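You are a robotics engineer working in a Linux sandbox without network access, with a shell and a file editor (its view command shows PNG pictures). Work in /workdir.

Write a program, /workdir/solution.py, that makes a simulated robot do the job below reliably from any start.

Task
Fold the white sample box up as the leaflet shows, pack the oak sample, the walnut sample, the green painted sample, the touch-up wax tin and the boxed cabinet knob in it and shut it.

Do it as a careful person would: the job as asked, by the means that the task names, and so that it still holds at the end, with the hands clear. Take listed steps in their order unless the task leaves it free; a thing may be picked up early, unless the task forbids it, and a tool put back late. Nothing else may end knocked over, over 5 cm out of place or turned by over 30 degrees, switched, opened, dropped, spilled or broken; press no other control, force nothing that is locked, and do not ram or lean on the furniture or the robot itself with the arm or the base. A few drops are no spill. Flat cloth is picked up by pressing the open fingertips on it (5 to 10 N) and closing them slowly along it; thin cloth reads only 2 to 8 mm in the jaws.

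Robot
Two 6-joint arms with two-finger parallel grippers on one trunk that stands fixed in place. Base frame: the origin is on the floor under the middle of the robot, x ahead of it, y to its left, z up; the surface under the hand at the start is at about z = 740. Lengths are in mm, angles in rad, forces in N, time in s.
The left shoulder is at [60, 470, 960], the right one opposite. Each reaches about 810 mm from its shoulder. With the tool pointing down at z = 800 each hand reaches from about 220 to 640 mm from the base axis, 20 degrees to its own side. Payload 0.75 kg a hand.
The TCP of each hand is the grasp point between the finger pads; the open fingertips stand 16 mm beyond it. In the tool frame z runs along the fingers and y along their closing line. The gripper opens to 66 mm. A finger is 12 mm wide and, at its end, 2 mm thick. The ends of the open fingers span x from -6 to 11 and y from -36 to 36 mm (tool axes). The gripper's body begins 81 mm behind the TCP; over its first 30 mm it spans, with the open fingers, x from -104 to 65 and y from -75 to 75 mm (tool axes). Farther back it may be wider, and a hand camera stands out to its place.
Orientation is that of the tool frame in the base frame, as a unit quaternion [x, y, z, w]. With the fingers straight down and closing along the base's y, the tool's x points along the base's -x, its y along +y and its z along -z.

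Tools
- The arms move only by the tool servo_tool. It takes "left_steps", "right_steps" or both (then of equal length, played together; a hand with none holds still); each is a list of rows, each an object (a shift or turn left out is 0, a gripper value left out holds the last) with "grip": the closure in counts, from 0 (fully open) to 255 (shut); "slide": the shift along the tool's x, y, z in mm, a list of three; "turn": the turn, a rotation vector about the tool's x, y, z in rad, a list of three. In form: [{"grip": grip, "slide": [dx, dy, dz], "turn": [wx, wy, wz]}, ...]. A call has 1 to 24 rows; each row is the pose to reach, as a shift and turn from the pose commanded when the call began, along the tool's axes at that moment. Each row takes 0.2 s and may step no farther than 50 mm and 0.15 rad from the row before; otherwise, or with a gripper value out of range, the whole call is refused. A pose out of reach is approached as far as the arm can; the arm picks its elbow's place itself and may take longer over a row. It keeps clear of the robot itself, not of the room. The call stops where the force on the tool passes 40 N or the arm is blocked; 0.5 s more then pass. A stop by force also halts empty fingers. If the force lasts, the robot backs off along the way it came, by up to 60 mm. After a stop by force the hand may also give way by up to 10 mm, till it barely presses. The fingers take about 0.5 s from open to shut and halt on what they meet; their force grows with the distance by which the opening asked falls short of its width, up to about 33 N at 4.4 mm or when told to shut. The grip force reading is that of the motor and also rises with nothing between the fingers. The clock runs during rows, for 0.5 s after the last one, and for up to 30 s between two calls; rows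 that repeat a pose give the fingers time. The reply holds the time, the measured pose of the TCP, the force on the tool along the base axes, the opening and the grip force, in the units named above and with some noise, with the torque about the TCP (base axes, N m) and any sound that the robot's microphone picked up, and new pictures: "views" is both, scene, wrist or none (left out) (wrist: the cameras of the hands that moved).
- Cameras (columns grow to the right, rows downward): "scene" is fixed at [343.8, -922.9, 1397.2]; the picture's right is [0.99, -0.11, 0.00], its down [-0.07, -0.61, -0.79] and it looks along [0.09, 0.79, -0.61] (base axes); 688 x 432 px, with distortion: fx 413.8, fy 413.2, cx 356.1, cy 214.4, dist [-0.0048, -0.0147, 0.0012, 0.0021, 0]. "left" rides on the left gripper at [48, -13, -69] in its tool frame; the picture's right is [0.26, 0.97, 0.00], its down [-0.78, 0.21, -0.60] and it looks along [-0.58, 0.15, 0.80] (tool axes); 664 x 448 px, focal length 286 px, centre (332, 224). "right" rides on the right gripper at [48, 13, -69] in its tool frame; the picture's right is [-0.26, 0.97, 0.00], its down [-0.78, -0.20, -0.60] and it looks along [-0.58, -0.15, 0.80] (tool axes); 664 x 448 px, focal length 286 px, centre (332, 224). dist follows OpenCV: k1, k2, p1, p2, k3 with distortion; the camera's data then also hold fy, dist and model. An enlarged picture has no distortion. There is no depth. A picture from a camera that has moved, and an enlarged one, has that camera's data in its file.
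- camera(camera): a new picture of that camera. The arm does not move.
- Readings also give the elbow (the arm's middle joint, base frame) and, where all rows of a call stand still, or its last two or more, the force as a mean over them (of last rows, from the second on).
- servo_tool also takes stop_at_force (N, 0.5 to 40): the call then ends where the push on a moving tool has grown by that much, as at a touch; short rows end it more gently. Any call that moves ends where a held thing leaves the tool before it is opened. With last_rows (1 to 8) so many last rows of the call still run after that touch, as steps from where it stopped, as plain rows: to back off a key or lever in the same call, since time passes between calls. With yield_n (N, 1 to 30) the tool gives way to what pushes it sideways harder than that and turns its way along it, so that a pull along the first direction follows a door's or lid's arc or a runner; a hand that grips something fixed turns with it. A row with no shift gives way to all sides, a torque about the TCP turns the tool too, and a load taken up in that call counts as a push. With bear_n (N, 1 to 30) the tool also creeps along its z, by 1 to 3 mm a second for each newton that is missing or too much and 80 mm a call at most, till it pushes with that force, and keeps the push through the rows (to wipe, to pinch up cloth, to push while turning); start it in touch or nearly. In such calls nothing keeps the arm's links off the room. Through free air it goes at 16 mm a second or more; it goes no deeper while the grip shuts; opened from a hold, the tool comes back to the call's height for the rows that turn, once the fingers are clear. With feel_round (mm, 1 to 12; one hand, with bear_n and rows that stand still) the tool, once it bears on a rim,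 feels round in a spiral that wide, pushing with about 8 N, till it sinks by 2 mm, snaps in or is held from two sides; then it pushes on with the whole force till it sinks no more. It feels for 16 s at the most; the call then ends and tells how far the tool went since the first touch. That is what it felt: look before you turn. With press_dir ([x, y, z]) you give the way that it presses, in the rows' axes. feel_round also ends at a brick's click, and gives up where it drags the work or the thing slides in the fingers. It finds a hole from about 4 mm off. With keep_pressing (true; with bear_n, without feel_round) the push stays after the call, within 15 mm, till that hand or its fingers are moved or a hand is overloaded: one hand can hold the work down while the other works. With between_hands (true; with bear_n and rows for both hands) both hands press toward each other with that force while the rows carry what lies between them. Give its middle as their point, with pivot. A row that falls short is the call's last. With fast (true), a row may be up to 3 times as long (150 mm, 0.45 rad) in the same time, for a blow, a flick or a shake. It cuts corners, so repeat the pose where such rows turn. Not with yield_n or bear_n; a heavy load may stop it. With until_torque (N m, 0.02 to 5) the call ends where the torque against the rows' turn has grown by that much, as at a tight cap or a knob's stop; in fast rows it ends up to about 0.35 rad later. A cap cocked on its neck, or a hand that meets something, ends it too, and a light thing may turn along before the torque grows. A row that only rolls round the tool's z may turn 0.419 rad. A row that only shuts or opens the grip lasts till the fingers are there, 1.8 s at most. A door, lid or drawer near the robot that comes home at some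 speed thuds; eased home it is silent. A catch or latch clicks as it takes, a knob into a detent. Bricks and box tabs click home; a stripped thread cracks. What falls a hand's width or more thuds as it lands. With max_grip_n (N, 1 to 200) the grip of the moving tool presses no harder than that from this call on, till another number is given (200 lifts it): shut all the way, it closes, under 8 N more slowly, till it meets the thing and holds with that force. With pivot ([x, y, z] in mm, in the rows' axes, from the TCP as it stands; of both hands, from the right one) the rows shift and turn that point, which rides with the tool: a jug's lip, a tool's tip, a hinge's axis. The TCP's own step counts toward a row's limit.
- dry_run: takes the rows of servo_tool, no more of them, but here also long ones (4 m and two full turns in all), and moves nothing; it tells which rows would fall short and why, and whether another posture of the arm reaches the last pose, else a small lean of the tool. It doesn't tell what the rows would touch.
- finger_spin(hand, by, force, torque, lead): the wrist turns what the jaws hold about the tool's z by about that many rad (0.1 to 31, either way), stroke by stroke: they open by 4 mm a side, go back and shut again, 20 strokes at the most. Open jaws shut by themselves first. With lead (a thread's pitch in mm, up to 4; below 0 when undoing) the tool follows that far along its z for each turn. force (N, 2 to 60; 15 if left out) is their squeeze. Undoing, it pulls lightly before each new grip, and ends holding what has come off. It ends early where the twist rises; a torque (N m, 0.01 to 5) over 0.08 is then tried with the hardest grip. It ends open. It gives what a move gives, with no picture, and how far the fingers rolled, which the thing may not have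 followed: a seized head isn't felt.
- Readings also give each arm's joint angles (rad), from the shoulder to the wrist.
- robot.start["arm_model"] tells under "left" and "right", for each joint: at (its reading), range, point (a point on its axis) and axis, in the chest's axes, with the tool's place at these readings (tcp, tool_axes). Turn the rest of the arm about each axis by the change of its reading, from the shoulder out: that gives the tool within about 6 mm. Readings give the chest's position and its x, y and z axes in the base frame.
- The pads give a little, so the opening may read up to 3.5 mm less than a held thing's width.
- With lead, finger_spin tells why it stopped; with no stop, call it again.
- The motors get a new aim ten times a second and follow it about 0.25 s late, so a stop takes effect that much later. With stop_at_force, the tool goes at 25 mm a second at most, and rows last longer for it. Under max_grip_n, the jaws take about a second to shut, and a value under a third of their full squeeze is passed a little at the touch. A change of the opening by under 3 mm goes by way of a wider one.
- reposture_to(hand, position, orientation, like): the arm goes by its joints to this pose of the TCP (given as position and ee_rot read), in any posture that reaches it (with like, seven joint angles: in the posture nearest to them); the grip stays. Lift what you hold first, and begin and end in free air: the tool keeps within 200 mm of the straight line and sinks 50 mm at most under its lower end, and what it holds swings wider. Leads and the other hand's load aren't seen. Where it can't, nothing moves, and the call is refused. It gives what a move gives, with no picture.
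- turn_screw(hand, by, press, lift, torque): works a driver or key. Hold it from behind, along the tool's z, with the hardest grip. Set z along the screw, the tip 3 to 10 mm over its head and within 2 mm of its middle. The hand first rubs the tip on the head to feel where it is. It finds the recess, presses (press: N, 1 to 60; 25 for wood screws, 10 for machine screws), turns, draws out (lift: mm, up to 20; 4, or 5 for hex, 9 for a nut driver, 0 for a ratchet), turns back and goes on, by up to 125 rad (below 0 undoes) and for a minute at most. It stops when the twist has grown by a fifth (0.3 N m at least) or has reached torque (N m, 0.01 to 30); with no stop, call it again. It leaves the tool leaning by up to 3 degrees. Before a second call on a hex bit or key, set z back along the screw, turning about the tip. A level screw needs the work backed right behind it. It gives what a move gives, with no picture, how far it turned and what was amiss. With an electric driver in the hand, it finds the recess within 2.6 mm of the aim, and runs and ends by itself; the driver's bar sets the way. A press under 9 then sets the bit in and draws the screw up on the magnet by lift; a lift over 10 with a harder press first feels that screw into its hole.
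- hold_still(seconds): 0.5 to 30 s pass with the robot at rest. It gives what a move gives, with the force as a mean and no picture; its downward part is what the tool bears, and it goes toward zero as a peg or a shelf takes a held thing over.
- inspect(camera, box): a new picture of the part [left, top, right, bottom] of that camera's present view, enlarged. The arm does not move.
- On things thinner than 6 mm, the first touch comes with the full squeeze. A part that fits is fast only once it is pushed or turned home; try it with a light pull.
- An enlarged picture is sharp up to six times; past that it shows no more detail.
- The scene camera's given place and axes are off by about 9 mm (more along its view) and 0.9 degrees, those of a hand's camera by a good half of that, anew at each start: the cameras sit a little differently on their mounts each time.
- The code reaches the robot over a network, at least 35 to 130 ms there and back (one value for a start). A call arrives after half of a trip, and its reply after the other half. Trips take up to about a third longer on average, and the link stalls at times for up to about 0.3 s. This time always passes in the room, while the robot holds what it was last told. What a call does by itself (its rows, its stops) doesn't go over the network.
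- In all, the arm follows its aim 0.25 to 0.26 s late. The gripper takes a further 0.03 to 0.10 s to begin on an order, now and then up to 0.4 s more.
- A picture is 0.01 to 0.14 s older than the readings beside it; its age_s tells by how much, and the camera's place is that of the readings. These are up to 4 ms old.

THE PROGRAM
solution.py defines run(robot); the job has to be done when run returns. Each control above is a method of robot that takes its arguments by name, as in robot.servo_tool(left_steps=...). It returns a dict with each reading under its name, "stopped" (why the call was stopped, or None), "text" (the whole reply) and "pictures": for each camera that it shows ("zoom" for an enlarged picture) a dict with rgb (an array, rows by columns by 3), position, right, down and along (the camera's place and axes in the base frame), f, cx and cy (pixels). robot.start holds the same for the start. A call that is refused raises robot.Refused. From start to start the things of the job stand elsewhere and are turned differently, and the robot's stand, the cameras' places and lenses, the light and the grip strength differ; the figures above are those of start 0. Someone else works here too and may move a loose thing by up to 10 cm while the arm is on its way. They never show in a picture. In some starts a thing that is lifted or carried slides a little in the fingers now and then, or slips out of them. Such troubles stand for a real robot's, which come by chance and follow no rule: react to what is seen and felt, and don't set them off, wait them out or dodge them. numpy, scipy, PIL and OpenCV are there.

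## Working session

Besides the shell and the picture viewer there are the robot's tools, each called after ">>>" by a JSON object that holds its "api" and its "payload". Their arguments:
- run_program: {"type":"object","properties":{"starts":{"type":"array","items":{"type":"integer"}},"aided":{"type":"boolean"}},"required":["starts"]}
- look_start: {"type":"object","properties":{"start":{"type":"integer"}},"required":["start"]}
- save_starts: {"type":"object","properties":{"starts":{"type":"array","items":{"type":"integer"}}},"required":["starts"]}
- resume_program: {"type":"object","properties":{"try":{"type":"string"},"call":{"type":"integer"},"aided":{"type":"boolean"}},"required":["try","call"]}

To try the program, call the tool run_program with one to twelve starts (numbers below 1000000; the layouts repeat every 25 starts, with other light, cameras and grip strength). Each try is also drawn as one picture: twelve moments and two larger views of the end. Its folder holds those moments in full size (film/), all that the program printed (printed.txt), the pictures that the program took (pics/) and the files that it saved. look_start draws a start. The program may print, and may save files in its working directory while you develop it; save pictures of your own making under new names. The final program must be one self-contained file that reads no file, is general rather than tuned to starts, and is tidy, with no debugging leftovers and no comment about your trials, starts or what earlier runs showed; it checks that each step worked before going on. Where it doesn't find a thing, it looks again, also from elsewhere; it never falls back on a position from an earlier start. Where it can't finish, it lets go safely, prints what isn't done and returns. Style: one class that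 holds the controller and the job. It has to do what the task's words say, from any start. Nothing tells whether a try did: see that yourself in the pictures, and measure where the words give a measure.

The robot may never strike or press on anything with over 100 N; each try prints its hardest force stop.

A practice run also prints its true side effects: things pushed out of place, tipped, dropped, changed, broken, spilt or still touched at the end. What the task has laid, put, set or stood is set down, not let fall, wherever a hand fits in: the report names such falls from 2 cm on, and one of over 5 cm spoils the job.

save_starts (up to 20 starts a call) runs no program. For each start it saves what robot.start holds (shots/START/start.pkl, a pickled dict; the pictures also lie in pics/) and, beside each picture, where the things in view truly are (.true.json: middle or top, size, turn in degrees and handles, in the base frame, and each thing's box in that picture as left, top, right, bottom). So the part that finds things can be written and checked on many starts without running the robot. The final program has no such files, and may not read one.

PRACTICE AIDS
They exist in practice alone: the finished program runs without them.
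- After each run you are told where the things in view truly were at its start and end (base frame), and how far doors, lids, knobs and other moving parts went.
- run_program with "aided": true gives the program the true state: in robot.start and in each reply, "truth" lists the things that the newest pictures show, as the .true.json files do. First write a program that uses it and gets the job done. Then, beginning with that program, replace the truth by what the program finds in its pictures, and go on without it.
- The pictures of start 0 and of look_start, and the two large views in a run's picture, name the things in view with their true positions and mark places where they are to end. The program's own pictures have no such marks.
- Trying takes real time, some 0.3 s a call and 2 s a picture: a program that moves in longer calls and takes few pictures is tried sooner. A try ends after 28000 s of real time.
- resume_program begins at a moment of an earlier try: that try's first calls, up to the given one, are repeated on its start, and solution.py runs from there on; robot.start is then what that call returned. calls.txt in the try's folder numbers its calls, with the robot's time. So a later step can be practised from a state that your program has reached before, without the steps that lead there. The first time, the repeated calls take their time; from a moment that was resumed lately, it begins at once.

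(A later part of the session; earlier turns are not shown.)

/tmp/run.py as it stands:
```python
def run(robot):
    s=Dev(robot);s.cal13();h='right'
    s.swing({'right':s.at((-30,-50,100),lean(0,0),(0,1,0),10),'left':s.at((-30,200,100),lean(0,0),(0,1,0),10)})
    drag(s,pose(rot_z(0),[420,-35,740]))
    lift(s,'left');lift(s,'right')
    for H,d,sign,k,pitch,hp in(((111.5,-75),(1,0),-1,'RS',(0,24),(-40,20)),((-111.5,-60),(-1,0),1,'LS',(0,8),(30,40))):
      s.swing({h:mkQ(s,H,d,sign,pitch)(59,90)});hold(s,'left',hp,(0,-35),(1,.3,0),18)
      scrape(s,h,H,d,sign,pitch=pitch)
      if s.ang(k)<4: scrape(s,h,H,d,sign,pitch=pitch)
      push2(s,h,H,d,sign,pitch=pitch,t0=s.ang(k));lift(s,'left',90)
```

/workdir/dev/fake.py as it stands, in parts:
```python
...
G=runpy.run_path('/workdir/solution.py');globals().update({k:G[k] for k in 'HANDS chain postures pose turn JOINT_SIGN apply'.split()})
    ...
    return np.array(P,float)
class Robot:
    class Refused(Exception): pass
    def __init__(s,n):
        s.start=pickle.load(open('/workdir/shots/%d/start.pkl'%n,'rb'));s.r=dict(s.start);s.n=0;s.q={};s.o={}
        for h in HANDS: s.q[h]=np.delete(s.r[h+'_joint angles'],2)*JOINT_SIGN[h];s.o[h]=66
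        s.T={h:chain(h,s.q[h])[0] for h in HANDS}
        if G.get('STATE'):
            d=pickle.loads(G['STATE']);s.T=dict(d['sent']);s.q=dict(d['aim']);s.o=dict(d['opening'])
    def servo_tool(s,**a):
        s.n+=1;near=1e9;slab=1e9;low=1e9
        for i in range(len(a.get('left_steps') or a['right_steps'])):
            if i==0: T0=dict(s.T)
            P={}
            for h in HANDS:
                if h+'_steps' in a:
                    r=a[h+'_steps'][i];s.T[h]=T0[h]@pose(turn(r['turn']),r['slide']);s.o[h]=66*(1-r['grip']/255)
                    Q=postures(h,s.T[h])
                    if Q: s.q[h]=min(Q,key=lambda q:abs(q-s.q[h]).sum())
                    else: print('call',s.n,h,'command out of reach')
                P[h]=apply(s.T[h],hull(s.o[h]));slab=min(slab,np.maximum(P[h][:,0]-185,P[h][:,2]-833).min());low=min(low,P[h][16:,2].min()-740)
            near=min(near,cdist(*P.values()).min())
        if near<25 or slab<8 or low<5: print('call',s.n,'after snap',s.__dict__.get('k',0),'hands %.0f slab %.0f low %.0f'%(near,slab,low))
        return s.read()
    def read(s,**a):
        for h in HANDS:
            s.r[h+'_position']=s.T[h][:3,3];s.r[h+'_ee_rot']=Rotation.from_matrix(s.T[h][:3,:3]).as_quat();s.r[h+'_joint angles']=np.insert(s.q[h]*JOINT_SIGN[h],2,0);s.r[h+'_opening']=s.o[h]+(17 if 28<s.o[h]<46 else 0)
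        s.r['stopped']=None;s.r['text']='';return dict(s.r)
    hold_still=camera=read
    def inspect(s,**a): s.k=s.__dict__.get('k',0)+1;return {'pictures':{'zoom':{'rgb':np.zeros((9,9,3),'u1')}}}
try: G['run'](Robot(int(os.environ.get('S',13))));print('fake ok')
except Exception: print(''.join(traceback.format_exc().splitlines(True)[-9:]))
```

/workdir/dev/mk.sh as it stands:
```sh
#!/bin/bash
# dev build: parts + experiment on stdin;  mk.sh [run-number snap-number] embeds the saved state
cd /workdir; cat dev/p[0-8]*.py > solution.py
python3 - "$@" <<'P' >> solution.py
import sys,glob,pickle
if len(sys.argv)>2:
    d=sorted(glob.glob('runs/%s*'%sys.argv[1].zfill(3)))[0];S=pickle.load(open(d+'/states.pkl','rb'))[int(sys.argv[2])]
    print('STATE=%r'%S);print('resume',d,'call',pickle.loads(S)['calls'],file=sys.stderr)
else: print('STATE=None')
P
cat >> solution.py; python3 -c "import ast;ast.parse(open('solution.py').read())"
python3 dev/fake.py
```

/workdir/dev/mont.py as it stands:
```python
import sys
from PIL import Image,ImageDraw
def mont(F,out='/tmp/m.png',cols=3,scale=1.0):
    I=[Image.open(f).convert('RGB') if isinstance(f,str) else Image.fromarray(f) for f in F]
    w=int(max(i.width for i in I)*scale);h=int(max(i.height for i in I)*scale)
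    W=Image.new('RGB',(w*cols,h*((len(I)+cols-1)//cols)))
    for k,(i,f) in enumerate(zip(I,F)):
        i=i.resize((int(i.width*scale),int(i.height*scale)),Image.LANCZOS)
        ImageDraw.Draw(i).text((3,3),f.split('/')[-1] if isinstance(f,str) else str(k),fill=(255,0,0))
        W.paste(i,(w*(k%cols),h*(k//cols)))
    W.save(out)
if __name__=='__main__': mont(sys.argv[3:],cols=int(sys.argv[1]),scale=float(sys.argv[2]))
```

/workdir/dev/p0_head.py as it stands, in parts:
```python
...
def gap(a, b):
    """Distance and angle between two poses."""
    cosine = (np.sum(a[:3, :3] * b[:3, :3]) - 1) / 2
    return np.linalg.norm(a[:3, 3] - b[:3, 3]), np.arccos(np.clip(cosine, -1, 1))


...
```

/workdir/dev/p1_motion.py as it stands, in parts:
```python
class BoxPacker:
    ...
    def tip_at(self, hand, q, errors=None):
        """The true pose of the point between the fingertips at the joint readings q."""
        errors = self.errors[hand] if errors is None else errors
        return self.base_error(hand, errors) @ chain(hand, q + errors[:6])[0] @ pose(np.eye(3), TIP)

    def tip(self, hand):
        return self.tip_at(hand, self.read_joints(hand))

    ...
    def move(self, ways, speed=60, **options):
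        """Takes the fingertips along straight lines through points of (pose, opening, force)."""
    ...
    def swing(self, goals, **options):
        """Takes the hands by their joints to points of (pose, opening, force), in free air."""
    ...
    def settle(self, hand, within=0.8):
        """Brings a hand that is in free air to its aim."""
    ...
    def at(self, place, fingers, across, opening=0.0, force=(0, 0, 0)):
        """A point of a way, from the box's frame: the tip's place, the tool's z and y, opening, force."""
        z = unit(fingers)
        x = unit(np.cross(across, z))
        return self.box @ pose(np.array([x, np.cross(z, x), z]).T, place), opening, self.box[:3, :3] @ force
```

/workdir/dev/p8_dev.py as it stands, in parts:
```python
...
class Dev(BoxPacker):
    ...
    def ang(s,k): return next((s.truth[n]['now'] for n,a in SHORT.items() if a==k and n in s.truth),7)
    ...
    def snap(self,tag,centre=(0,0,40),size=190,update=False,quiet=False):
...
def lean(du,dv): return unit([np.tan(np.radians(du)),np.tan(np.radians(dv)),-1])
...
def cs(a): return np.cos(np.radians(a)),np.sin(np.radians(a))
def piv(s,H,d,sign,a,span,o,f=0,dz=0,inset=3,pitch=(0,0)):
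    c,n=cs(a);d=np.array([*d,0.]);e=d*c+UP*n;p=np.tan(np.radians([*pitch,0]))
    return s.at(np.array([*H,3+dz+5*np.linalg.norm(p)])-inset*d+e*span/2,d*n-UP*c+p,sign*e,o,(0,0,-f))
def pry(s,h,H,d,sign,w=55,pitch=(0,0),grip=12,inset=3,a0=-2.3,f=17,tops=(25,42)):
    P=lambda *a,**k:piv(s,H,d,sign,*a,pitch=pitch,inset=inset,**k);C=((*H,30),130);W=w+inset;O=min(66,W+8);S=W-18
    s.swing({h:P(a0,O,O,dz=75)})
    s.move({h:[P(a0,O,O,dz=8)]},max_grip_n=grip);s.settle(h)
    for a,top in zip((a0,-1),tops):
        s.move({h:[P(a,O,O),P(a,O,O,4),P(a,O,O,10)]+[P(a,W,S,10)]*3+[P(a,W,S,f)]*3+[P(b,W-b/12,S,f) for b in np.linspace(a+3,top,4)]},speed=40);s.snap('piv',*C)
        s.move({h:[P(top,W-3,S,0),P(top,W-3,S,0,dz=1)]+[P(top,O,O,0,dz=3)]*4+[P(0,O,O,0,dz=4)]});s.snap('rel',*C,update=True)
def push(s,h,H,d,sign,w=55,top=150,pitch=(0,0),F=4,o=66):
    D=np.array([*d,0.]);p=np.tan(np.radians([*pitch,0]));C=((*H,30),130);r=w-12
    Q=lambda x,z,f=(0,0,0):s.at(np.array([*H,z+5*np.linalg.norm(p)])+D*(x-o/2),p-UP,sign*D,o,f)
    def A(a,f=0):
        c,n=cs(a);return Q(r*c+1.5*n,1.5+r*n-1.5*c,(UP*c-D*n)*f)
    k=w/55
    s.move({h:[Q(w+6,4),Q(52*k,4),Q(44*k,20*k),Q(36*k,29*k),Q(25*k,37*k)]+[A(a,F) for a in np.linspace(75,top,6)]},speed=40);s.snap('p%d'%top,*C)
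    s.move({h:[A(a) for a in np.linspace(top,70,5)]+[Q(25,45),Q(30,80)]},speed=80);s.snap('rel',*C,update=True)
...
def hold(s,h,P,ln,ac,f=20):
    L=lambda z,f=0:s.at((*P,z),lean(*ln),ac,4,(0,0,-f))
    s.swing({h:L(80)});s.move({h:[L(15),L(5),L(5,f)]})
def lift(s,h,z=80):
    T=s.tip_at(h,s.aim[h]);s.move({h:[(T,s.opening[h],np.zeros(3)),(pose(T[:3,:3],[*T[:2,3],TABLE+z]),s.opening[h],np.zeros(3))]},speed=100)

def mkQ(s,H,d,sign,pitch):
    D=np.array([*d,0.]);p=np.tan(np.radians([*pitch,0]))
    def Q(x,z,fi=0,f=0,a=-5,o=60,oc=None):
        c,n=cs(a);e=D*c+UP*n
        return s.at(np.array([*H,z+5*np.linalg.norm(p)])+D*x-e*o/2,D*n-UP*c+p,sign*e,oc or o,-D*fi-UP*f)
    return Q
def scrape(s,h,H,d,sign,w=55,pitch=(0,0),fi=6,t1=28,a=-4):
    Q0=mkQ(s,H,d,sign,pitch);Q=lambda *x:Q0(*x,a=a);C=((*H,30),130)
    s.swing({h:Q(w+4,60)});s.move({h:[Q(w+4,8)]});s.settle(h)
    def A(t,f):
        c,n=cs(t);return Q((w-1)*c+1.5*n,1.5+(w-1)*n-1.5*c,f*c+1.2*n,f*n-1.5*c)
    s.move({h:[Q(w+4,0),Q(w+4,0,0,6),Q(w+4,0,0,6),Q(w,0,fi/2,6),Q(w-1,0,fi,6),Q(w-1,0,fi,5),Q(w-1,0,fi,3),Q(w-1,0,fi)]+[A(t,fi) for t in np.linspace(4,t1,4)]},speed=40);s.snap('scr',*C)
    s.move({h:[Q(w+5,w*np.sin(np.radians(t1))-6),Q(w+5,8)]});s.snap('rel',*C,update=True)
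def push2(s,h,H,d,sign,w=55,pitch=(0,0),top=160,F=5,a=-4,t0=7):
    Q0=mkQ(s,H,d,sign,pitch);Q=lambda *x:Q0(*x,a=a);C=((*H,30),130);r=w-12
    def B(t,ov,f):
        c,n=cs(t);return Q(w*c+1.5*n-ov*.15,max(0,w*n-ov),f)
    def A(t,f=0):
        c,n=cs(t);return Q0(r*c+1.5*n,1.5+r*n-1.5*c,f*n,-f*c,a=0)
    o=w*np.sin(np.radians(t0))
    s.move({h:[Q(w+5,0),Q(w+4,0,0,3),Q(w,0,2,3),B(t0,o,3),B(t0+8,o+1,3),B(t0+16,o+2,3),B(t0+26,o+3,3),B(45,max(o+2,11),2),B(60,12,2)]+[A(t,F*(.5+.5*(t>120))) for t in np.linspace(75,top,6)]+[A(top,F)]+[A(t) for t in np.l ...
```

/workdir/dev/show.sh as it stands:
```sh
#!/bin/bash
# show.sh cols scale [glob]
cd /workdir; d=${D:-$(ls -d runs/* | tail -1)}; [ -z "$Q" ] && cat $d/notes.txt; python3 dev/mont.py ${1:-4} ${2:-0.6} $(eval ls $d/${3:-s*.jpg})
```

>>> {"api": "resume_program", "payload": {"try": "029_start13", "call": 4, "aided": true}}

```text
start 13: the program ran to its end; ended at 107 s after 171 calls; force stops 0; side effects: sample box is still touched; picture: runs/031_start13/film.png
truly, at the start (base frame, mm): white sample box middle [402.0, -26.0, 741.0], turned 0.0 degrees; oak sample middle [318.0, -321.0, 749.0], turned 34.0 degrees; white sample box inside top [402.0, -24.0, 743.0], turned 0.0 degrees; walnut sample middle [674.0, -273.0, 749.0], turned -25.0 degrees; green painted sample middle [477.0, -297.0, 749.0], turned 20.0 degrees; touch-up wax tin middle [464.0, 543.0, 750.0], turned -27.0 degrees; boxed cabinet knob middle [399.0, 433.0, 752.0], turned 70.0 degrees; white sample box left front ear middle [263.0, -143.0, 741.0], turned to -0.0 degrees (shut 90.0, open 0.0); white sample box front wall middle [402.0, -145.0, 741.0], turned to -0.0 degrees (shut 90.0, open 0.0); white sample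 box wall top middle [402.0, -176.0, 741.0], turned to -0.0 degrees (shut 90.0, open 0.0); white sample box lid middle [402.0, 208.0, 741.0], turned to 0.0 degrees (shut 90.0, open 0.0); white sample box inner wall middle [402.0, -206.0, 741.0], turned to -0.0 degrees (shut 90.0, open 0.0); white sample box left lid wing middle [274.0, 211.0, 741.0], turned to 0.0 degrees (shut 90.0, open 0.0); white sample box left side middle [263.0, -26.0, 741.0], turned to 0.0 degrees (shut 90.0, open 0.0); white sample box back wall middle [402.0, 94.0, 741.0], turned to -0.0 degrees (shut 90.0, open 0.0); white sample box lid flap middle [402.0, 317.0, 741.0], turned to 0.0 degrees (shut 90.0, open 0.0)
truly, at the end (base frame, mm): white sample box middle [421.0, -33.0, 741.0], turned 0.0 degrees; white sample box inside top [421.0, -32.0, 743.0], turned 0.0 degrees; walnut sample middle [674.0, -273.0, 749.0], turned -25.0 degrees; green painted sample middle [477.0, -297.0, 749.0], turned 20.0 degrees; touch-up wax tin middle [464.0, 543.0, 750.0], turned -27.0 degrees; boxed cabinet knob middle [399.0, 433.0, 752.0], turned 70.0 degrees; white sample box left side middle [282.0, -35.0, 742.0], turned to 0.9 degrees (shut 90.0, open 0.0); white sample box left front ear middle [283.0, -152.0, 742.0], turned to 0.0 degrees (shut 90.0, open 0.0); white sample box right side middle [560.0, -32.0, 742.0], turned to 0.1 degrees (shut 90.0, open 0.0); white sample box front wall middle [422.0, -153.0, 742.0], turned to 0.1 degrees (shut 90.0, open 0.0); white sample box back wall middle [420.0, 86.0, 741.0], turned to 0.0 degrees (shut 90.0, open 0.0); white sample box wall top middle [423.0, -184.0, 742.0], turned to -0.0 degrees (shut 90.0, open 0.0); white sample box right front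 ear middle [561.0, -150.0, 742.0], turned to 0.1 degrees (shut 90.0, open 0.0); white sample box left back ear middle [281.0, 83.0, 742.0], turned to 0.0 degrees (shut 90.0, open 0.0); white sample box right back ear middle [559.0, 85.0, 742.0], turned to 0.0 degrees (shut 90.0, open 0.0); white sample box inner wall middle [423.0, -214.0, 742.0], turned to -0.0 degrees (shut 90.0, open 0.0)
truly, parts that move: white sample box left front ear turns from 90 (shut) to 0 (open) degrees: -0 at the start, -0 to -0 on the way, 0 at the end; white sample box front wall turns from 90 (shut) to 0 (open) degrees: -0 at the start, -0 to 0.1 on the way, 0.1 at the end; white sample box wall top turns from 90 (shut) to 0 (open) degrees: -0 at the start, -0 to -0 on the way, -0 at the end; white sample box lid turns from 90 (shut) to 0 (open) degrees: 0 at the start, 0 to 0 on the way, 0 at the end; white sample box inner wall turns from 90 (shut) to 0 (open) degrees: -0 at the start, -0 to -0 on the way, -0 at the end; white sample box left lid wing turns from 90 (shut) to 0 (open) degrees: 0 at the start, 0 to 0.1 on the way, 0.1 at the end; white sample box left side turns from 90 (shut) to 0 (open) degrees: 0 at the start, 0 to 7.2 on the way, 0.9 at the end; white sample box back wall turns from 90 (shut) to 0 (open) degrees: -0 at the start, -0 to -0 on the way, 0 at the end
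```

```bash
cd /workdir; dev/show.sh 3 0.6 'z[12]*.jpg'
```

```text
TEXT 
8 4 -5 -165.1,-42.5,1.0 o61.3 a0.1 | -165.0,-42.5,1.2 o61.3 a0.3 | -164.9,-42.4,1.4 o61.5 a0.6 | -164.8,-42.4,1.7 o61.5 a1.0 | -164.9,-42.4,2.2 o61.5 a1.5 | -164.7,-42.4,4.6 o61.5 a4.1 | -164.5,-42.4,6.1 o61.3 a5.6 | -164.2,-42.4,7.7 o61.3 a7.2
8 4 -5 -165.6,-40.2,1.0 o61.3 a0.2 | -165.6,-40.3,1.3 o61.3 a0.5 | -165.6,-40.0,1.6 o61.5 a1.0 | -165.5,-40.1,1.6 o61.6 a1.1 | -165.5,-40.2,1.8 o61.6 a1.2 | -165.2,-40.3,2.8 o61.5 a2.3 | -164.9,-40.5,5.0 o61.5 a4.7 | -164.9,-40.3,7.4 o61.3 a6.9
0 4 -5 -165.2,-41.3,-0.1 o61.3 a0.2 | -165.3,-41.3,0.6 o61.3 a1.0 | -165.3,-41.4,0.8 o61.3 a1.2 | -165.3,-41.4,0.9 o61.3 a1.5 | -165.3,-41.3,1.8 o61.3 a2.2 | -165.3,-41.4,3.3 o61.3 a3.7 | -165.4,-41.5,4.6 o61.3 a5.3 | -165.2,-41.4,6.7 o61.2 a7.2
20 4 -5 -165.2,-40.6,2.1 o61.8 a0.0 | -165.2,-40.5,2.2 o61.6 a0.1 | -165.1,-40.7,2.3 o61.6 a0.2 | -164.9,-40.9,2.5 o61.6 a0.3 | -164.9,-40.9,2.6 o61.6 a0.4 | -164.7,-40.6,4.1 o61.8 a2.1 | -164.9,-40.7,5.8 o61.6 a3.8 | -164.5,-40.7,8.1 o61.3 a6.5
8 2 -5 -165.0,-39.9,0.9 o61.0 a0.0 | -165.2,-39.7,1.7 o60.9 a0.8 | -165.2,-39.7,1.7 o61.0 a0.9 | -165.0,-39.8,1.9 o61.0 a1.1 | -165.1,-39.9,3.2 o61.0 a2.2 | -165.0,-39.8,4.2 o60.9 a3.7 | -164.8,-39.8,6.4 o60.8 a5.6 | -158.2,-41.8,10.8 o60.3 a0.5
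8 4 -3.5 -164.8,-40.4,0.8 o61.5 a0.4 | -164.8,-40.5,0.9 o61.5 a0.5 | -164.8,-40.6,1.1 o61.5 a0.7 | -164.6,-40.6,1.2 o61.3 a0.8 | -164.7,-40.4,1.6 o61.3 a1.1 | -164.5,-40.6,3.2 o61.2 a3.1 | -164.5,-40.4,4.9 o61.2 a4.7 | -164.5,-40.5,6.8 o61.2 a6.6
20 2 -5 -165.6,-39.8,2.3 o61.0 a0.2 | -165.6,-39.9,2.3 o61.0 a0.2 | -165.7,-39.8,2.4 o61.0 a0.4 | -165.7,-40.2,3.3 o61.0 a1.3 | -165.4,-40.1,4.1 o60.9 a2.1 | -165.6,-39.9,5.8 o61.0 a3.8 | -165.4,-39.9,7.6 o61.0 a5.6 | -165.2,-39.8,9.3 o60.9 a7.0
0 2 -5 -165.6,-39.0,0.1 o61.0 a0.1 | -165.6,-39.0,0.2 o61.0 a0.4 | -165.5,-39.3,1.6 o61.0 a1.8 | -165.5,-39.3,2.0 o60.9 a2.1 | -165.4,-39.3,2.2 o60.9 a2.4 | -165.6,-39.3,3.1 o60.9 a3.5 | -163.5,-40.1,6.3 o60.3 a0.9 | -156.6,-41.4,10.1 o60.3 a0.9
```

View /tmp/m.png

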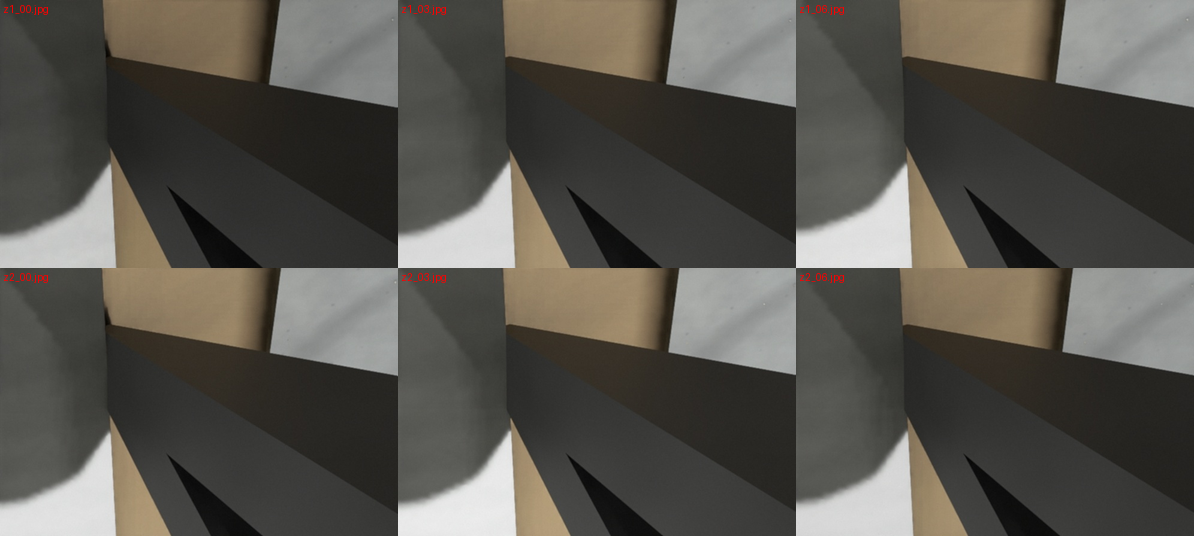

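```bash
cd /workdir; python3 - <<'E'
p='dev/fake.py';t=open(p).read()
t=t.replace("if near<25 or slab<8 or low<5: print('call',s.n,'after snap',s.__dict__.get('k',0),'hands %.0f slab %.0f low %.0f'%(near,slab,low))","""k=s.__dict__.get('k',0)
        if near<22 or slab<4 or low<-3: W[k]=np.minimum(W.get(k,1e9),[near,slab,low])""")
t=t.replace("class Robot:","W={}\nclass Robot:")
t+="\nprint('snap:hands/slab/low',' '.join('%d:%d/%d/%d'%(k,*v) for k,v in W.items()))\n"
open(p,'w').write(t)
p='dev/p8_dev.py';t=open(p).read()
t=t[:t.index('def scrape')]+'''def scrape(s,h,H,d,sign,w=55,pitch=(0,0),fi=4.5,tops=(12,24,36),a=-5,step=1.5):
    Q0=mkQ(s,H,d,sign,pitch);Q=lambda *x:Q0(*x,a=a);C=((*H,30),130)
    s.move({h:[Q(w+4,8)]});s.settle(h)
    def A(t,f):
        c,n=cs(t);return Q((w-1)*c+1.5*n,1.5+(w-1)*n-1.5*c,f*c+n*min(t/10,1),f*n-c*min(t/10,1))
    s.move({h:[Q(w+4,0),Q(w+4,0,0,3),Q(w+4,0,0,3),Q(w,0,2.5,3),Q(w-1,0,5,3),Q(w-1,0,5,3),Q(w-1,0,fi,2)]},speed=40);t0=0
    for t1 in tops:
        s.move({h:[A(t,fi) for t in np.arange(t0,t1+.1,step)]},speed=40);s.snap('scr%d'%t1,*C);t0=t1+step
    s.move({h:[A(t1,0),Q(w+7,w*np.sin(np.radians(t1))-3),Q(w+7,8)]});s.snap('rel',*C,update=True)
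'''+t[t.index('def push2'):]
open(p,'w').write(t)
E
dev/mk.sh 29 1 <<'E'
def run(robot):
    s=Dev(robot);h='right';w=55
    lift(s,'left');lift(s,'right')
    for H,d,sign,k,pitch,hp in(((111.5,-75),(1,0),-1,'RS',(0,24),(-50,-20)),((-111.5,-40),(-1,0),1,'LS',(0,8),(30,0))):
      s.swing({h:mkQ(s,H,d,sign,pitch)(59,80)});hold(s,'left',hp,(0,-30),(1,.3,0),19)
      scrape(s,h,H,d,sign,pitch=pitch)
      push2(s,h,H,d,sign,pitch=pitch,t0=s.ang(k));lift(s,'left',90);s.swing({'left':s.at((-20,200,150),lean(0,-20),(1,1,0),4)})
E
```

```text
fake ok
snap:hands/slab/low 4:20/80/6 9:6/12/2 10:12/64/39resume runs/029_start13 call 4
```

>>> {"api": "resume_program", "payload": {"try": "029_start13", "call": 4, "aided": true}}

```text
start 13: the program ran to its end; ended at 75 s after 46 calls; force stops 0; side effects: none; picture: runs/032_start13/film.png
truly, at the start (base frame, mm): white sample box middle [402.0, -26.0, 741.0], turned 0.0 degrees; oak sample middle [318.0, -321.0, 749.0], turned 34.0 degrees; white sample box inside top [402.0, -24.0, 743.0], turned 0.0 degrees; walnut sample middle [674.0, -273.0, 749.0], turned -25.0 degrees; green painted sample middle [477.0, -297.0, 749.0], turned 20.0 degrees; touch-up wax tin middle [464.0, 543.0, 750.0], turned -27.0 degrees; boxed cabinet knob middle [399.0, 433.0, 752.0], turned 70.0 degrees; white sample box left front ear middle [263.0, -143.0, 741.0], turned to -0.0 degrees (shut 90.0, open 0.0); white sample box front wall middle [402.0, -145.0, 741.0], turned to -0.0 degrees (shut 90.0, open 0.0); white sample box wall top middle [402.0, -176.0, 741.0], turned to -0.0 degrees (shut 90.0, open 0.0); white sample box lid middle [402.0, 208.0, 741.0], turned to 0.0 degrees (shut 90.0, open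 0.0); white sample box inner wall middle [402.0, -206.0, 741.0], turned to -0.0 degrees (shut 90.0, open 0.0); white sample box left lid wing middle [274.0, 211.0, 741.0], turned to 0.0 degrees (shut 90.0, open 0.0); white sample box left side middle [263.0, -26.0, 741.0], turned to 0.0 degrees (shut 90.0, open 0.0); white sample box back wall middle [402.0, 94.0, 741.0], turned to -0.0 degrees (shut 90.0, open 0.0); white sample box lid flap middle [402.0, 317.0, 741.0], turned to 0.0 degrees (shut 90.0, open 0.0)
truly, at the end (base frame, mm): white sample box middle [418.0, -38.0, 741.0], turned -2.0 degrees; white sample box inside top [418.0, -37.0, 743.0], turned -2.0 degrees; walnut sample middle [674.0, -273.0, 749.0], turned -25.0 degrees; green painted sample middle [477.0, -297.0, 749.0], turned 20.0 degrees; touch-up wax tin middle [464.0, 543.0, 750.0], turned -27.0 degrees; boxed cabinet knob middle [399.0, 433.0, 752.0], turned 70.0 degrees; white sample box left side middle [279.0, -35.0, 742.0], turned to 1.3 degrees (shut 90.0, open 0.0); white sample box left front ear middle [276.0, -152.0, 742.0], turned to 0.1 degrees (shut 90.0, open 0.0); white sample box lid middle [424.0, 195.0, 742.0], turned to -0.0 degrees (shut 90.0, open 0.0); white sample box front wall middle [415.0, -158.0, 742.0], turned to 0.0 degrees (shut 90.0, open 0.0); white sample box back wall middle [421.0, 81.0, 742.0], turned to 0.0 degrees (shut 90.0, open 0.0); white sample box left back ear middle [282.0, 83.0, 742.0], turned to 0.1 degrees (shut 90.0, open 0.0); white sample box wall top middle [414.0, -188.0, 742.0], turned to -0.0 degrees (shut 90.0, open 0.0); white sample box left lid wing middle [296.0, 202.0, 742.0], turned to 0.1 degrees (shut 90.0, open 0.0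); white sample box inner wall middle [413.0, -219.0, 742.0], turned to -0.0 degrees (shut 90.0, open 0.0); white sample box lid flap middle [427.0, 304.0, 742.0], turned to 0.1 degrees (shut 90.0, open 0.0)
truly, parts that move: white sample box left front ear turns from 90 (shut) to 0 (open) degrees: -0 at the start, -0 to 0.1 on the way, 0.1 at the end; white sample box front wall turns from 90 (shut) to 0 (open) degrees: -0 at the start, -0 to 0.1 on the way, 0 at the end; white sample box wall top turns from 90 (shut) to 0 (open) degrees: -0 at the start, -0 to -0 on the way, -0 at the end; white sample box lid turns from 90 (shut) to 0 (open) degrees: 0 at the start, 0 to 0 on the way, -0 at the end; white sample box inner wall turns from 90 (shut) to 0 (open) degrees: -0 at the start, -0 to -0 on the way, -0 at the end; white sample box left lid wing turns from 90 (shut) to 0 (open) degrees: 0 at the start, 0 to 0.1 on the way, 0.1 at the end; white sample box left side turns from 90 (shut) to 0 (open) degrees: 0 at the start, 0 to 1.3 on the way, 1.3 at the end; white sample box back wall turns from 90 (shut) to 0 (open) degrees: -0 at the start, -0 to 0.3 on the way, 0 at the end
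```

```bash
cd /workdir; dev/show.sh 5 0.45
```

```text
TEXT 
2 scr12 t27 L [-53.1 -20.4   5.2] 4.0 R [131.9 -77.2  12.8] 61.5 | [[418, -35, 741], -1, 0] RS7
3 scr24 t30 L [-54.  -20.8   5.2] 4.3 R [107.  -55.4  20.4] 60.3 | [[417, -35, 741], -1, 0] 
4 scr36 t32 L [-54.  -20.8   5.1] 4.2 R [102.4 -57.   28.9] 60.3 | [[417, -35, 741], -1, 0] 
5 rel t33 L [-54.  -20.8   5.1] 4.2 R [145.2 -75.   16.2] 60.3 | [[417, -35, 741], -1, 0] 
6 push t40 L [-52.1 -20.9   5.1] 4.2 R [109.8 -75.4  82.9] 60.3 | [[415, -37, 741], -2, 0] 
7 scr12 t59 L [28.5  1.4  5.2] 4.3 R [-114.7  -45.5   17.2] 60.3 | [[417, -38, 741], -2, 0] 
8 scr24 t61 L [28.5  1.5  5.2] 4.3 R [-112.6  -45.7   26.9] 60.3 | [[417, -38, 741], -2, 0] 
9 scr36 t63 L [28.5  1.5  5.1] 4.2 R [-109.2  -46.2   36. ] 60.3 | [[417, -38, 741], -2, 0] 
10 rel t65 L [28.5  1.5  5.1] 4.2 R [-144.   -39.5   12.6] 60.3 | [[417, -38, 741], -2, 0] 
11 push t71 L [26.9  2.5  5.1] 4.2 R [-110.9  -40.4   82.6] 60.3 | [[417, -38, 741], -2, 0] LS1
```

```bash
cd /workdir; python3 - <<'E'
p='dev/p8_dev.py';t=open(p).read()
t=t[:t.index('def scrape')]+'''def scrape(s,h,H,d,sign,w=55,pitch=(0,0),fi=lambda t:min(13,5+.45*t),tops=(9,18,27,36),a=-5,step=1.5):
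    Q0=mkQ(s,H,d,sign,pitch);Q=lambda *x:Q0(*x,a=a);C=((*H,30),130);g='left' if h=='right' else 'right'
    T=s.tip_at(g,s.aim[g]);F=s.push[g];D=s.box[:3,:3]@[*d,0];G=lambda f:(T,s.opening[g],F+D*max(0,f-2))
    s.move({h:[Q(w+4,8)]});s.settle(h)
    def A(t,f):
        c,n=cs(t);return Q((w-1)*c+1.5*n,1.5+(w-1)*n-1.5*c,f*c+n*min(t/10,1),f*n-c*min(t/10,1))
    s.move({h:[Q(w+4,0),Q(w+4,0,0,3),Q(w+4,0,0,3),Q(w,0,2.5,3),Q(w-1,0,5,3),Q(w-1,0,5,3),Q(w-1,0,5,2)]},speed=40);t0=0;s.snap('touch',*C)
    for t1 in tops:
        ts=np.arange(t0,t1+.1,step)
        s.move({h:[A(t,fi(t)) for t in ts],g:[G(fi(t)) for t in ts]},speed=40);s.snap('scr%d'%t1,*C);t0=t1+step
        if gap(s.tip(h),s.tip_at(h,s.aim[h]))[0]>18: break
    s.move({h:[A(t1,4),A(t1,0),Q(w+7,w*np.sin(np.radians(t1))-3),Q(w+7,8)],g:[G(4)]+[G(0)]*3});s.snap('rel',*C,update=True)
'''+t[t.index('def push2'):]
open(p,'w').write(t)
E
dev/mk.sh 29 1 <<'E'
def run(robot):
    s=Dev(robot);h='right';w=55
    lift(s,'left');lift(s,'right')
    for H,d,sign,k,pitch,hp in(((111.5,-75),(1,0),-1,'RS',(0,24),(-70,-45)),((-111.5,-40),(-1,0),1,'LS',(0,8),(50,-10))):
      s.swing({h:mkQ(s,H,d,sign,pitch)(59,80)});hold(s,'left',hp,(0,-30),(1,.3,0),19)
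      scrape(s,h,H,d,sign,pitch=pitch)
      push2(s,h,H,d,sign,pitch=pitch,t0=s.ang(k));lift(s,'left',90);s.swing({'left':s.at((-20,200,150),lean(0,-20),(1,1,0),4)})
E
```

```text
fake ok
snap:hands/slab/low 3:21/60/5 5:16/34/-5 7:9/12/0 8:15/64/19resume runs/029_start13 call 4
```

>>> {"api": "resume_program", "payload": {"try": "029_start13", "call": 4, "aided": true}}

```text
start 13: the program crashed; ended at 30 s after 18 calls; force stops 0; side effects: sample box is still touched; picture: runs/033_start13/film.png
truly, at the start (base frame, mm): white sample box middle [402.0, -26.0, 741.0], turned 0.0 degrees; oak sample middle [318.0, -321.0, 749.0], turned 34.0 degrees; white sample box inside top [402.0, -24.0, 743.0], turned 0.0 degrees; walnut sample middle [674.0, -273.0, 749.0], turned -25.0 degrees; green painted sample middle [477.0, -297.0, 749.0], turned 20.0 degrees; touch-up wax tin middle [464.0, 543.0, 750.0], turned -27.0 degrees; boxed cabinet knob middle [399.0, 433.0, 752.0], turned 70.0 degrees; white sample box left front ear middle [263.0, -143.0, 741.0], turned to -0.0 degrees (shut 90.0, open 0.0); white sample box front wall middle [402.0, -145.0, 741.0], turned to -0.0 degrees (shut 90.0, open 0.0); white sample box wall top middle [402.0, -176.0, 741.0], turned to -0.0 degrees (shut 90.0, open 0.0); white sample box lid middle [402.0, 208.0, 741.0], turned to 0.0 degrees (shut 90.0, open 0.0); white sample box inner wall middle [402.0, -206.0, 741.0], turned to -0.0 degrees (shut 90.0, open 0.0); white sample box left lid wing middle [274.0, 211.0, 741.0], turned to 0.0 degrees (shut 90.0, open 0.0); white sample box left side middle [263.0, -26.0, 741.0], turned to 0.0 degrees (shut 90.0, open 0.0); white sample box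 back wall middle [402.0, 94.0, 741.0], turned to -0.0 degrees (shut 90.0, open 0.0); white sample box lid flap middle [402.0, 317.0, 741.0], turned to 0.0 degrees (shut 90.0, open 0.0)
truly, at the end (base frame, mm): white sample box middle [447.0, -19.0, 741.0], turned 1.0 degrees; oak sample middle [318.0, -321.0, 749.0], turned 34.0 degrees; white sample box inside top [447.0, -17.0, 743.0], turned 1.0 degrees; walnut sample middle [674.0, -273.0, 749.0], turned -25.0 degrees; green painted sample middle [477.0, -297.0, 749.0], turned 20.0 degrees; touch-up wax tin middle [464.0, 543.0, 750.0], turned -27.0 degrees; boxed cabinet knob middle [399.0, 433.0, 752.0], turned 70.0 degrees; white sample box right front ear middle [589.0, -134.0, 742.0], turned to 0.1 degrees (shut 90.0, open 0.0); white sample box left side middle [308.0, -22.0, 742.0], turned to 0.3 degrees (shut 90.0, open 0.0); white sample box right side middle [586.0, -16.0, 742.0], turned to 0.3 degrees (shut 90.0, open 0.0); white sample box front wall middle [450.0, -138.0, 742.0], turned to 0.0 degrees (shut 90.0, open 0.0); white sample box left front ear middle [311.0, -139.0, 742.0], turned to 0.3 degrees (shut 90.0, open 0.0); white sample box wall top middle [450.0, -169.0, 742.0], turned to -0.0 degrees (shut 90.0, open 0.0); white sample box inner wall middle [451.0, -199.0, 742.0], turned to -0.0 degrees (shut 90.0, open 0.0); white sample box back wall middle [445.0, 100.0, 741.0], turned to 0.0 degrees (shut 90.0, open 0.0); white sample box left back ear middle [306.0, 96.0, 742.0], turned to 0.3 degrees (shut 90.0, open 0.0)
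truly, parts that move: white sample box left front ear turns from 90 (shut) to 0 (open) degrees: -0 at the start, -0 to 0.3 on the way, 0.3 at the end; white sample box front wall turns from 90 (shut) to 0 (open) degrees: -0 at the start, -0 to 0.2 on the way, 0 at the end; white sample box wall top turns from 90 (shut) to 0 (open) degrees: -0 at the start, -0 to -0 on the way, -0 at the end; white sample box lid turns from 90 (shut) to 0 (open) degrees: 0 at the start, 0 to 0 on the way, 0 at the end; white sample box inner wall turns from 90 (shut) to 0 (open) degrees: -0 at the start, -0 to -0 on the way, -0 at the end; white sample box left lid wing turns from 90 (shut) to 0 (open) degrees: 0 at the start, 0 to 0.1 on the way, 0.1 at the end; white sample box left side turns from 90 (shut) to 0 (open) degrees: 0 at the start, 0 to 0.3 on the way, 0.3 at the end; white sample box back wall turns from 90 (shut) to 0 (open) degrees: -0 at the start, -0 to 0.2 on the way, 0 at the end
Traceback (most recent call last):
  File "solution.py", line 411, in run
    push2(s,h,H,d,sign,pitch=pitch,t0=s.ang(k));lift(s,'left',90);s.swing({'left':s.at((-20,200,150),lean(0,-20),(1,1,0),4)})
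    ~~~~~^^^^^^^^^^^^^^^^^^^^^^^^^^^^^^^^^^^^^^
  File "solution.py", line 403, in push2
    s.move({h:[Q(w+5,0),Q(w+4,0,0,3),Q(w,0,2,3),B(t0,o,3),B(t0+8,o+1,3),B(t0+16,o+2,3),B(t0+26,o+3,3),B(45,max(o+2,11),2),B(60,12,2)]+[A(t,F*(.5+.5*(t>120))) for t in np.linspace(75,top,6)]+[A(top,F)]+[A(t) for t in np.linspace(top-15,70,4)]+[Q(25,45),Q(30,80)]},speed=60);s.snap('push',*C,update=True)
    ~~~~~~^^^^^^^^^^^^^^^^^^^^^^^^^^^^^^^^^^^^^^^^^^^^^^^^^^^^^^^^^^^^^^^^^^^^^^^^^^^^^^^^^^^^^^^^^^^^^^^^^^^^^^^^^^^^^^^^^^^^^^^^^^^^^^^^^^^^^^^^^^^^^^^^^^^^^^^^^^^^^^^^^^^^^^^^^^^^^^^^^^^^^^^^^^^^^^^^^^^^^^^^^^^^^^^^^^^^^^^^^^^^^^^^^^^^^^^^^^^^^^^^^^^^^^^^^^^^^^^^^^^^^^
  File "solution.py", line 231, in move
    raise Unfinished(f"the {hand} hand cannot reach {tip[:3, 3].round()}")
<run_path>.Unfinished: the right hand cannot reach [590. -92. 744.]
```

```bash
cd /workdir; dev/show.sh 5 0.45
```

```text
TEXT 
2 touch t24 L [-71.9 -43.9   5. ] 4.0 R [133.1 -74.1   6.1] 61.6 | [[418, -35, 741], 0, 0] 
3 scr9 t26 L [-71.4 -43.5   4.8] 2.5 R [131.6 -75.6  15.8] 62.5 | [[418, -35, 741], -1, 0] RS10
4 scr18 t28 L [-26.5 -25.4   5. ] 3.3 R [ 71.4 -30.1  16.2] 60.3 | [[450, -19, 741], 1, 0] 
5 rel t30 L [-30.7 -26.1   5.3] 5.5 R [148.3 -72.   21.7] 60.3 | [[447, -19, 741], 1, 0] 
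```

```bash
cd /workdir; python3 - <<'E'
p='dev/p8_dev.py';t=open(p).read()
t=t[:t.index('def scrape')]+t[t.index('def push2'):]
t=t[:t.index('def pry')]+'''def pry(s,h,H,d,sign,w=55,pitch=(0,0),grip=13,inset=3,a=-3.2,f=18,top=27,fi=2):
    def P(*a,fi=0,**k):
        x=piv(s,H,d,sign,*a,pitch=pitch,inset=inset,**k);return x[0],x[1],x[2]-s.box[:3,:3]@[*d,0]*fi
    C=((*H,30),130);W=w+inset;O=min(66,W+8);S=W-18
    s.move({h:[P(a,O,O,dz=8)]},max_grip_n=grip);s.settle(h)
    s.move({h:[P(a,O,O),P(a,O,O,4),P(a,O,O,10)]+[P(a,W,S,10,fi=fi)]*3+[P(a,W,S,f,fi=fi)]*3},speed=40)
    s.move({h:[P(b,W-b/12,S,f,fi=fi) for b in np.linspace(1,top,5)]},speed=40);s.snap('piv',*C)
    s.move({h:[P(top,W-3,S,0),P(top,W-3,S,0,dz=1)]+[P(top,O,O,0,dz=3)]*4+[P(0,O,O,0,dz=4)]});s.snap('rel',*C,update=True)
'''+t[t.index('def push('):]
open(p,'w').write(t)
E
dev/mk.sh 29 1 <<'E'
def run(robot):
    s=Dev(robot);h='right';w=55
    lift(s,'left');lift(s,'right')
    for H,d,sign,k,pitch,hp in(((111.5,-75),(1,0),-1,'RS',(0,24),(-30,50)),((-111.5,-70),(-1,0),1,'LS',(0,10),(30,50))):
      s.swing({h:mkQ(s,H,d,sign,pitch)(59,80)});hold(s,'left',hp,(0,-30),(1,.3,0),18)
      for i in range(3):
        pry(s,h,H,d,sign,pitch=pitch)
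        if s.ang(k)>4: break
      push2(s,h,H,d,sign,pitch=pitch,t0=s.ang(k));lift(s,'left',90);s.swing({'left':s.at((-20,200,150),lean(0,-20),(1,1,0),4)})
E
```

```text
fake ok
snap:hands/slab/low 5:16/9/8resume runs/029_start13 call 4
```

>>> {"api": "resume_program", "payload": {"try": "029_start13", "call": 4, "aided": true}}

```text
start 13: the program ran to its end; ended at 69 s after 38 calls; force stops 0; side effects: none; picture: runs/034_start13/film.png
truly, at the start (base frame, mm): white sample box middle [402.0, -26.0, 741.0], turned 0.0 degrees; oak sample middle [318.0, -321.0, 749.0], turned 34.0 degrees; white sample box inside top [402.0, -24.0, 743.0], turned 0.0 degrees; walnut sample middle [674.0, -273.0, 749.0], turned -25.0 degrees; green painted sample middle [477.0, -297.0, 749.0], turned 20.0 degrees; touch-up wax tin middle [464.0, 543.0, 750.0], turned -27.0 degrees; boxed cabinet knob middle [399.0, 433.0, 752.0], turned 70.0 degrees; white sample box left front ear middle [263.0, -143.0, 741.0], turned to -0.0 degrees (shut 90.0, open 0.0); white sample box front wall middle [402.0, -145.0, 741.0], turned to -0.0 degrees (shut 90.0, open 0.0); white sample box wall top middle [402.0, -176.0, 741.0], turned to -0.0 degrees (shut 90.0, open 0.0); white sample box lid middle [402.0, 208.0, 741.0], turned to 0.0 degrees (shut 90.0, open 0.0); white sample box inner wall middle [402.0, -206.0, 741.0], turned to -0.0 degrees (shut 90.0, open 0.0); white sample box left lid wing middle [274.0, 211.0, 741.0], turned to 0.0 degrees (shut 90.0, open 0.0); white sample box left side middle [263.0, -26.0, 741.0], turned to 0.0 degrees (shut 90.0, open 0.0); white sample box back wall middle [402.0, 94.0, 741.0], turned to -0.0 degrees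 (shut 90.0, open 0.0); white sample box lid flap middle [402.0, 317.0, 741.0], turned to 0.0 degrees (shut 90.0, open 0.0)
truly, at the end (base frame, mm): white sample box middle [413.0, -43.0, 741.0], turned -4.0 degrees; oak sample middle [318.0, -321.0, 749.0], turned 34.0 degrees; white sample box inside top [413.0, -41.0, 743.0], turned -4.0 degrees; walnut sample middle [674.0, -273.0, 749.0], turned -25.0 degrees; green painted sample middle [477.0, -297.0, 749.0], turned 20.0 degrees; touch-up wax tin middle [464.0, 543.0, 750.0], turned -27.0 degrees; boxed cabinet knob middle [399.0, 433.0, 752.0], turned 70.0 degrees; white sample box left front ear middle [283.0, -152.0, 767.0], turned to -2.9 degrees (shut 90.0, open 0.0); white sample box left side middle [293.0, -35.0, 768.0], turned to 70.5 degrees (shut 90.0, open 0.0); white sample box front wall middle [405.0, -162.0, 742.0], turned to 0.0 degrees (shut 90.0, open 0.0); white sample box lid middle [429.0, 190.0, 742.0], turned to -0.1 degrees (shut 90.0, open 0.0); white sample box wall top middle [402.0, -193.0, 742.0], turned to -0.0 degrees (shut 90.0, open 0.0); white sample box back wall middle [421.0, 76.0, 742.0], turned to 0.0 degrees (shut 90.0, open 0.0); white sample box inner wall middle [400.0, -223.0, 742.0], turned to -0.0 degrees (shut 90.0, open 0.0); white sample box left back ear middle [300.0, 83.0, 767.0], turned to -2.9 degrees (shut 90.0, open 0.0); white sample box left lid wing middle [301.0, 202.0, 742.0], turned to 0.1 degrees (shut 90.0, open 0.0)
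truly, parts that move: white sample box left front ear turns from 90 (shut) to 0 (open) degrees: -0 at the start, -2.9 to -0 on the way, -2.9 at the end; white sample box front wall turns from 90 (shut) to 0 (open) degrees: -0 at the start, -0 to 0.2 on the way, 0 at the end; white sample box wall top turns from 90 (shut) to 0 (open) degrees: -0 at the start, -0 to -0 on the way, -0 at the end; white sample box lid turns from 90 (shut) to 0 (open) degrees: 0 at the start, -0.1 to 0 on the way, -0.1 at the end; white sample box inner wall turns from 90 (shut) to 0 (open) degrees: -0 at the start, -0 to -0 on the way, -0 at the end; white sample box left lid wing turns from 90 (shut) to 0 (open) degrees: 0 at the start, 0 to 0.1 on the way, 0.1 at the end; white sample box left side turns from 90 (shut) to 0 (open) degrees: 0 at the start, 0 to 70.6 on the way, 70.5 at the end; white sample box back wall turns from 90 (shut) to 0 (open) degrees: -0 at the start, -0 to 0.1 on the way, 0 at the end
```

```bash
cd /workdir; dev/show.sh 5 0.45
```

```text
TEXT 
2 piv t27 L [-32.8  49.1   5.2] 4.0 R [131.1 -82.4  17.1] 50.4 | [[417, -37, 741], -1, 0] RS27
3 rel t30 L [-32.8  49.1   5.2] 4.0 R [141.5 -75.6  10.5] 66.0 | [[417, -37, 741], -1, 0] RS7
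4 push t37 L [-34.5  48.2   5.3] 4.0 R [109.8 -76.4  80.1] 59.8 | [[410, -42, 741], -5, 0] RS67 RFE-1 RBE-1
5 piv t56 L [28.9 51.4  5. ] 4.0 R [-132.9  -71.1   16. ] 55.0 | [[411, -42, 741], -5, 0] LS29 RS67 RBE-1
6 rel t59 L [28.9 51.3  5.2] 4.0 R [-142.2  -70.4    7.5] 66.0 | [[411, -42, 741], -5, 0] LS8 RS67 RBE-1
7 push t66 L [29.6 50.9  5.3] 4.2 R [-110.4  -71.1   82.1] 60.1 | [[413, -43, 741], -4, 0] LS70 RS67 LFE-2 LBE-2 RBE-1
```

```bash
cd /workdir; cat >> dev/p8_dev.py <<'E'
def over(s,h,H,d,sign,w=55,pitch=(0,0),top=160,F=5,wait=0,t0=55,r=None):
    Q=mkQ(s,H,d,sign,pitch);C=((*H,30),130);r=r or w-10
    def A(t,f=0):
        c,n=cs(t);return Q(r*c+1.5*n,1.5+r*n-1.5*c,f*n,-f*c,a=0)
    x=w*cs(t0)[0]+6
    s.move({h:[Q(x,70,a=0),Q(x,36,a=0)]+[A(t,F*(.3+.7*(t>120))) for t in np.linspace(85,top,5)]},speed=80);s.snap('top',*C)
    if wait: s.reading=s.robot.hold_still(seconds=wait);s.snap('held',*C)
    s.move({h:[A(t) for t in np.linspace(top-15,80,4)]+[Q(20,45,a=0),Q(20,75,a=0)]},speed=80);s.snap('rel',*C,update=True)
E
dev/mk.sh 34 7 <<'E'
def run(robot):
    s=Dev(robot);h='right';w=55
    H,d,sign,k,pitch=(-111.5,-70),(-1,0),1,'LS',(0,10)
    over(s,h,H,d,sign,pitch=pitch,top=130,F=4,wait=20)
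    over(s,h,H,d,sign,pitch=pitch,top=150,F=6)
    over(s,h,H,d,sign,pitch=pitch,top=160,F=8)
    over(s,h,H,d,sign,pitch=pitch,top=168,F=10)
    s.reading=s.robot.hold_still(seconds=20);s.snap('later')
E
```

```text
fake ok
snap:hands/slab/low 3:11/31/7 5:7/31/7 7:7/31/7resume runs/034_start13 call 40
```

```bash
cd /workdir; sed -n '/^STATE/,$p' solution.py | tail -n +2 | sed "s/^    over(s,h,H,d,sign,pitch=pitch,top=130/    lift(s,'left');hold(s,'left',(0,80),(0,-30),(1,.3,0),18)\n&/" > /tmp/run.py; dev/mk.sh 34 7 < /tmp/run.py
```

```text
fake ok
snap:hands/slab/low resume runs/034_start13 call 40
```

>>> {"api": "resume_program", "payload": {"try": "034_start13", "call": 40, "aided": true}}

```text
start 13: the program ran to its end; ended at 130 s after 23 calls; force stops 0; side effects: sample box is still touched; picture: runs/035_start13/film.png
truly, at the start (base frame, mm): white sample box middle [402.0, -26.0, 741.0], turned 0.0 degrees; oak sample middle [318.0, -321.0, 749.0], turned 34.0 degrees; white sample box inside top [402.0, -24.0, 743.0], turned 0.0 degrees; walnut sample middle [674.0, -273.0, 749.0], turned -25.0 degrees; green painted sample middle [477.0, -297.0, 749.0], turned 20.0 degrees; touch-up wax tin middle [464.0, 543.0, 750.0], turned -27.0 degrees; boxed cabinet knob middle [399.0, 433.0, 752.0], turned 70.0 degrees; white sample box left front ear middle [263.0, -143.0, 741.0], turned to -0.0 degrees (shut 90.0, open 0.0); white sample box front wall middle [402.0, -145.0, 741.0], turned to -0.0 degrees (shut 90.0, open 0.0); white sample box wall top middle [402.0, -176.0, 741.0], turned to -0.0 degrees (shut 90.0, open 0.0); white sample box lid middle [402.0, 208.0, 741.0], turned to 0.0 degrees (shut 90.0, open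 0.0); white sample box inner wall middle [402.0, -206.0, 741.0], turned to -0.0 degrees (shut 90.0, open 0.0); white sample box left lid wing middle [274.0, 211.0, 741.0], turned to 0.0 degrees (shut 90.0, open 0.0); white sample box left side middle [263.0, -26.0, 741.0], turned to 0.0 degrees (shut 90.0, open 0.0); white sample box back wall middle [402.0, 94.0, 741.0], turned to -0.0 degrees (shut 90.0, open 0.0); white sample box lid flap middle [402.0, 317.0, 741.0], turned to 0.0 degrees (shut 90.0, open 0.0)
truly, at the end (base frame, mm): white sample box middle [416.0, -44.0, 741.0], turned -3.0 degrees; oak sample middle [318.0, -321.0, 749.0], turned 34.0 degrees; white sample box inside top [416.0, -43.0, 743.0], turned -3.0 degrees; walnut sample middle [674.0, -273.0, 749.0], turned -25.0 degrees; green painted sample middle [477.0, -297.0, 749.0], turned 20.0 degrees; touch-up wax tin middle [464.0, 543.0, 750.0], turned -27.0 degrees; boxed cabinet knob middle [399.0, 433.0, 752.0], turned 70.0 degrees; white sample box back wall middle [423.0, 75.0, 742.0], turned to 0.2 degrees (shut 90.0, open 0.0); white sample box left front ear middle [280.0, -149.0, 768.0], turned to -35.4 degrees (shut 90.0, open 0.0); white sample box left side middle [303.0, -38.0, 769.0], turned to 86.9 degrees (shut 90.0, open 0.0); white sample box right back ear middle [545.0, 66.0, 767.0], turned to -1.0 degrees (shut 90.0, open 0.0); white sample box left back ear middle [292.0, 75.0, 768.0], turned to -36.9 degrees (shut 90.0, open 0.0); white sample box front wall middle [409.0, -163.0, 742.0], turned to 0.1 degrees (shut 90.0, open 0.0); white sample box lid middle [430.0, 189.0, 742.0], turned to -0.2 degrees (shut 90.0, open 0.0); white sample box right side middle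 [538.0, -51.0, 767.0], turned to 67.2 degrees (shut 90.0, open 0.0); white sample box wall top middle [407.0, -194.0, 742.0], turned to -0.0 degrees (shut 90.0, open 0.0)
truly, parts that move: white sample box left front ear turns from 90 (shut) to 0 (open) degrees: -0 at the start, -72.7 to -0 on the way, -35.4 at the end; white sample box front wall turns from 90 (shut) to 0 (open) degrees: -0 at the start, -0 to 0.2 on the way, 0.1 at the end; white sample box wall top turns from 90 (shut) to 0 (open) degrees: -0 at the start, -0 to -0 on the way, -0 at the end; white sample box lid turns from 90 (shut) to 0 (open) degrees: 0 at the start, -0.2 to 0 on the way, -0.2 at the end; white sample box inner wall turns from 90 (shut) to 0 (open) degrees: -0 at the start, -0 to -0 on the way, -0 at the end; white sample box left lid wing turns from 90 (shut) to 0 (open) degrees: 0 at the start, 0 to 0.1 on the way, 0.1 at the end; white sample box left side turns from 90 (shut) to 0 (open) degrees: 0 at the start, 0 to 161.3 on the way, 86.9 at the end; white sample box back wall turns from 90 (shut) to 0 (open) degrees: -0 at the start, -0 to 0.2 on the way, 0.2 at the end
```

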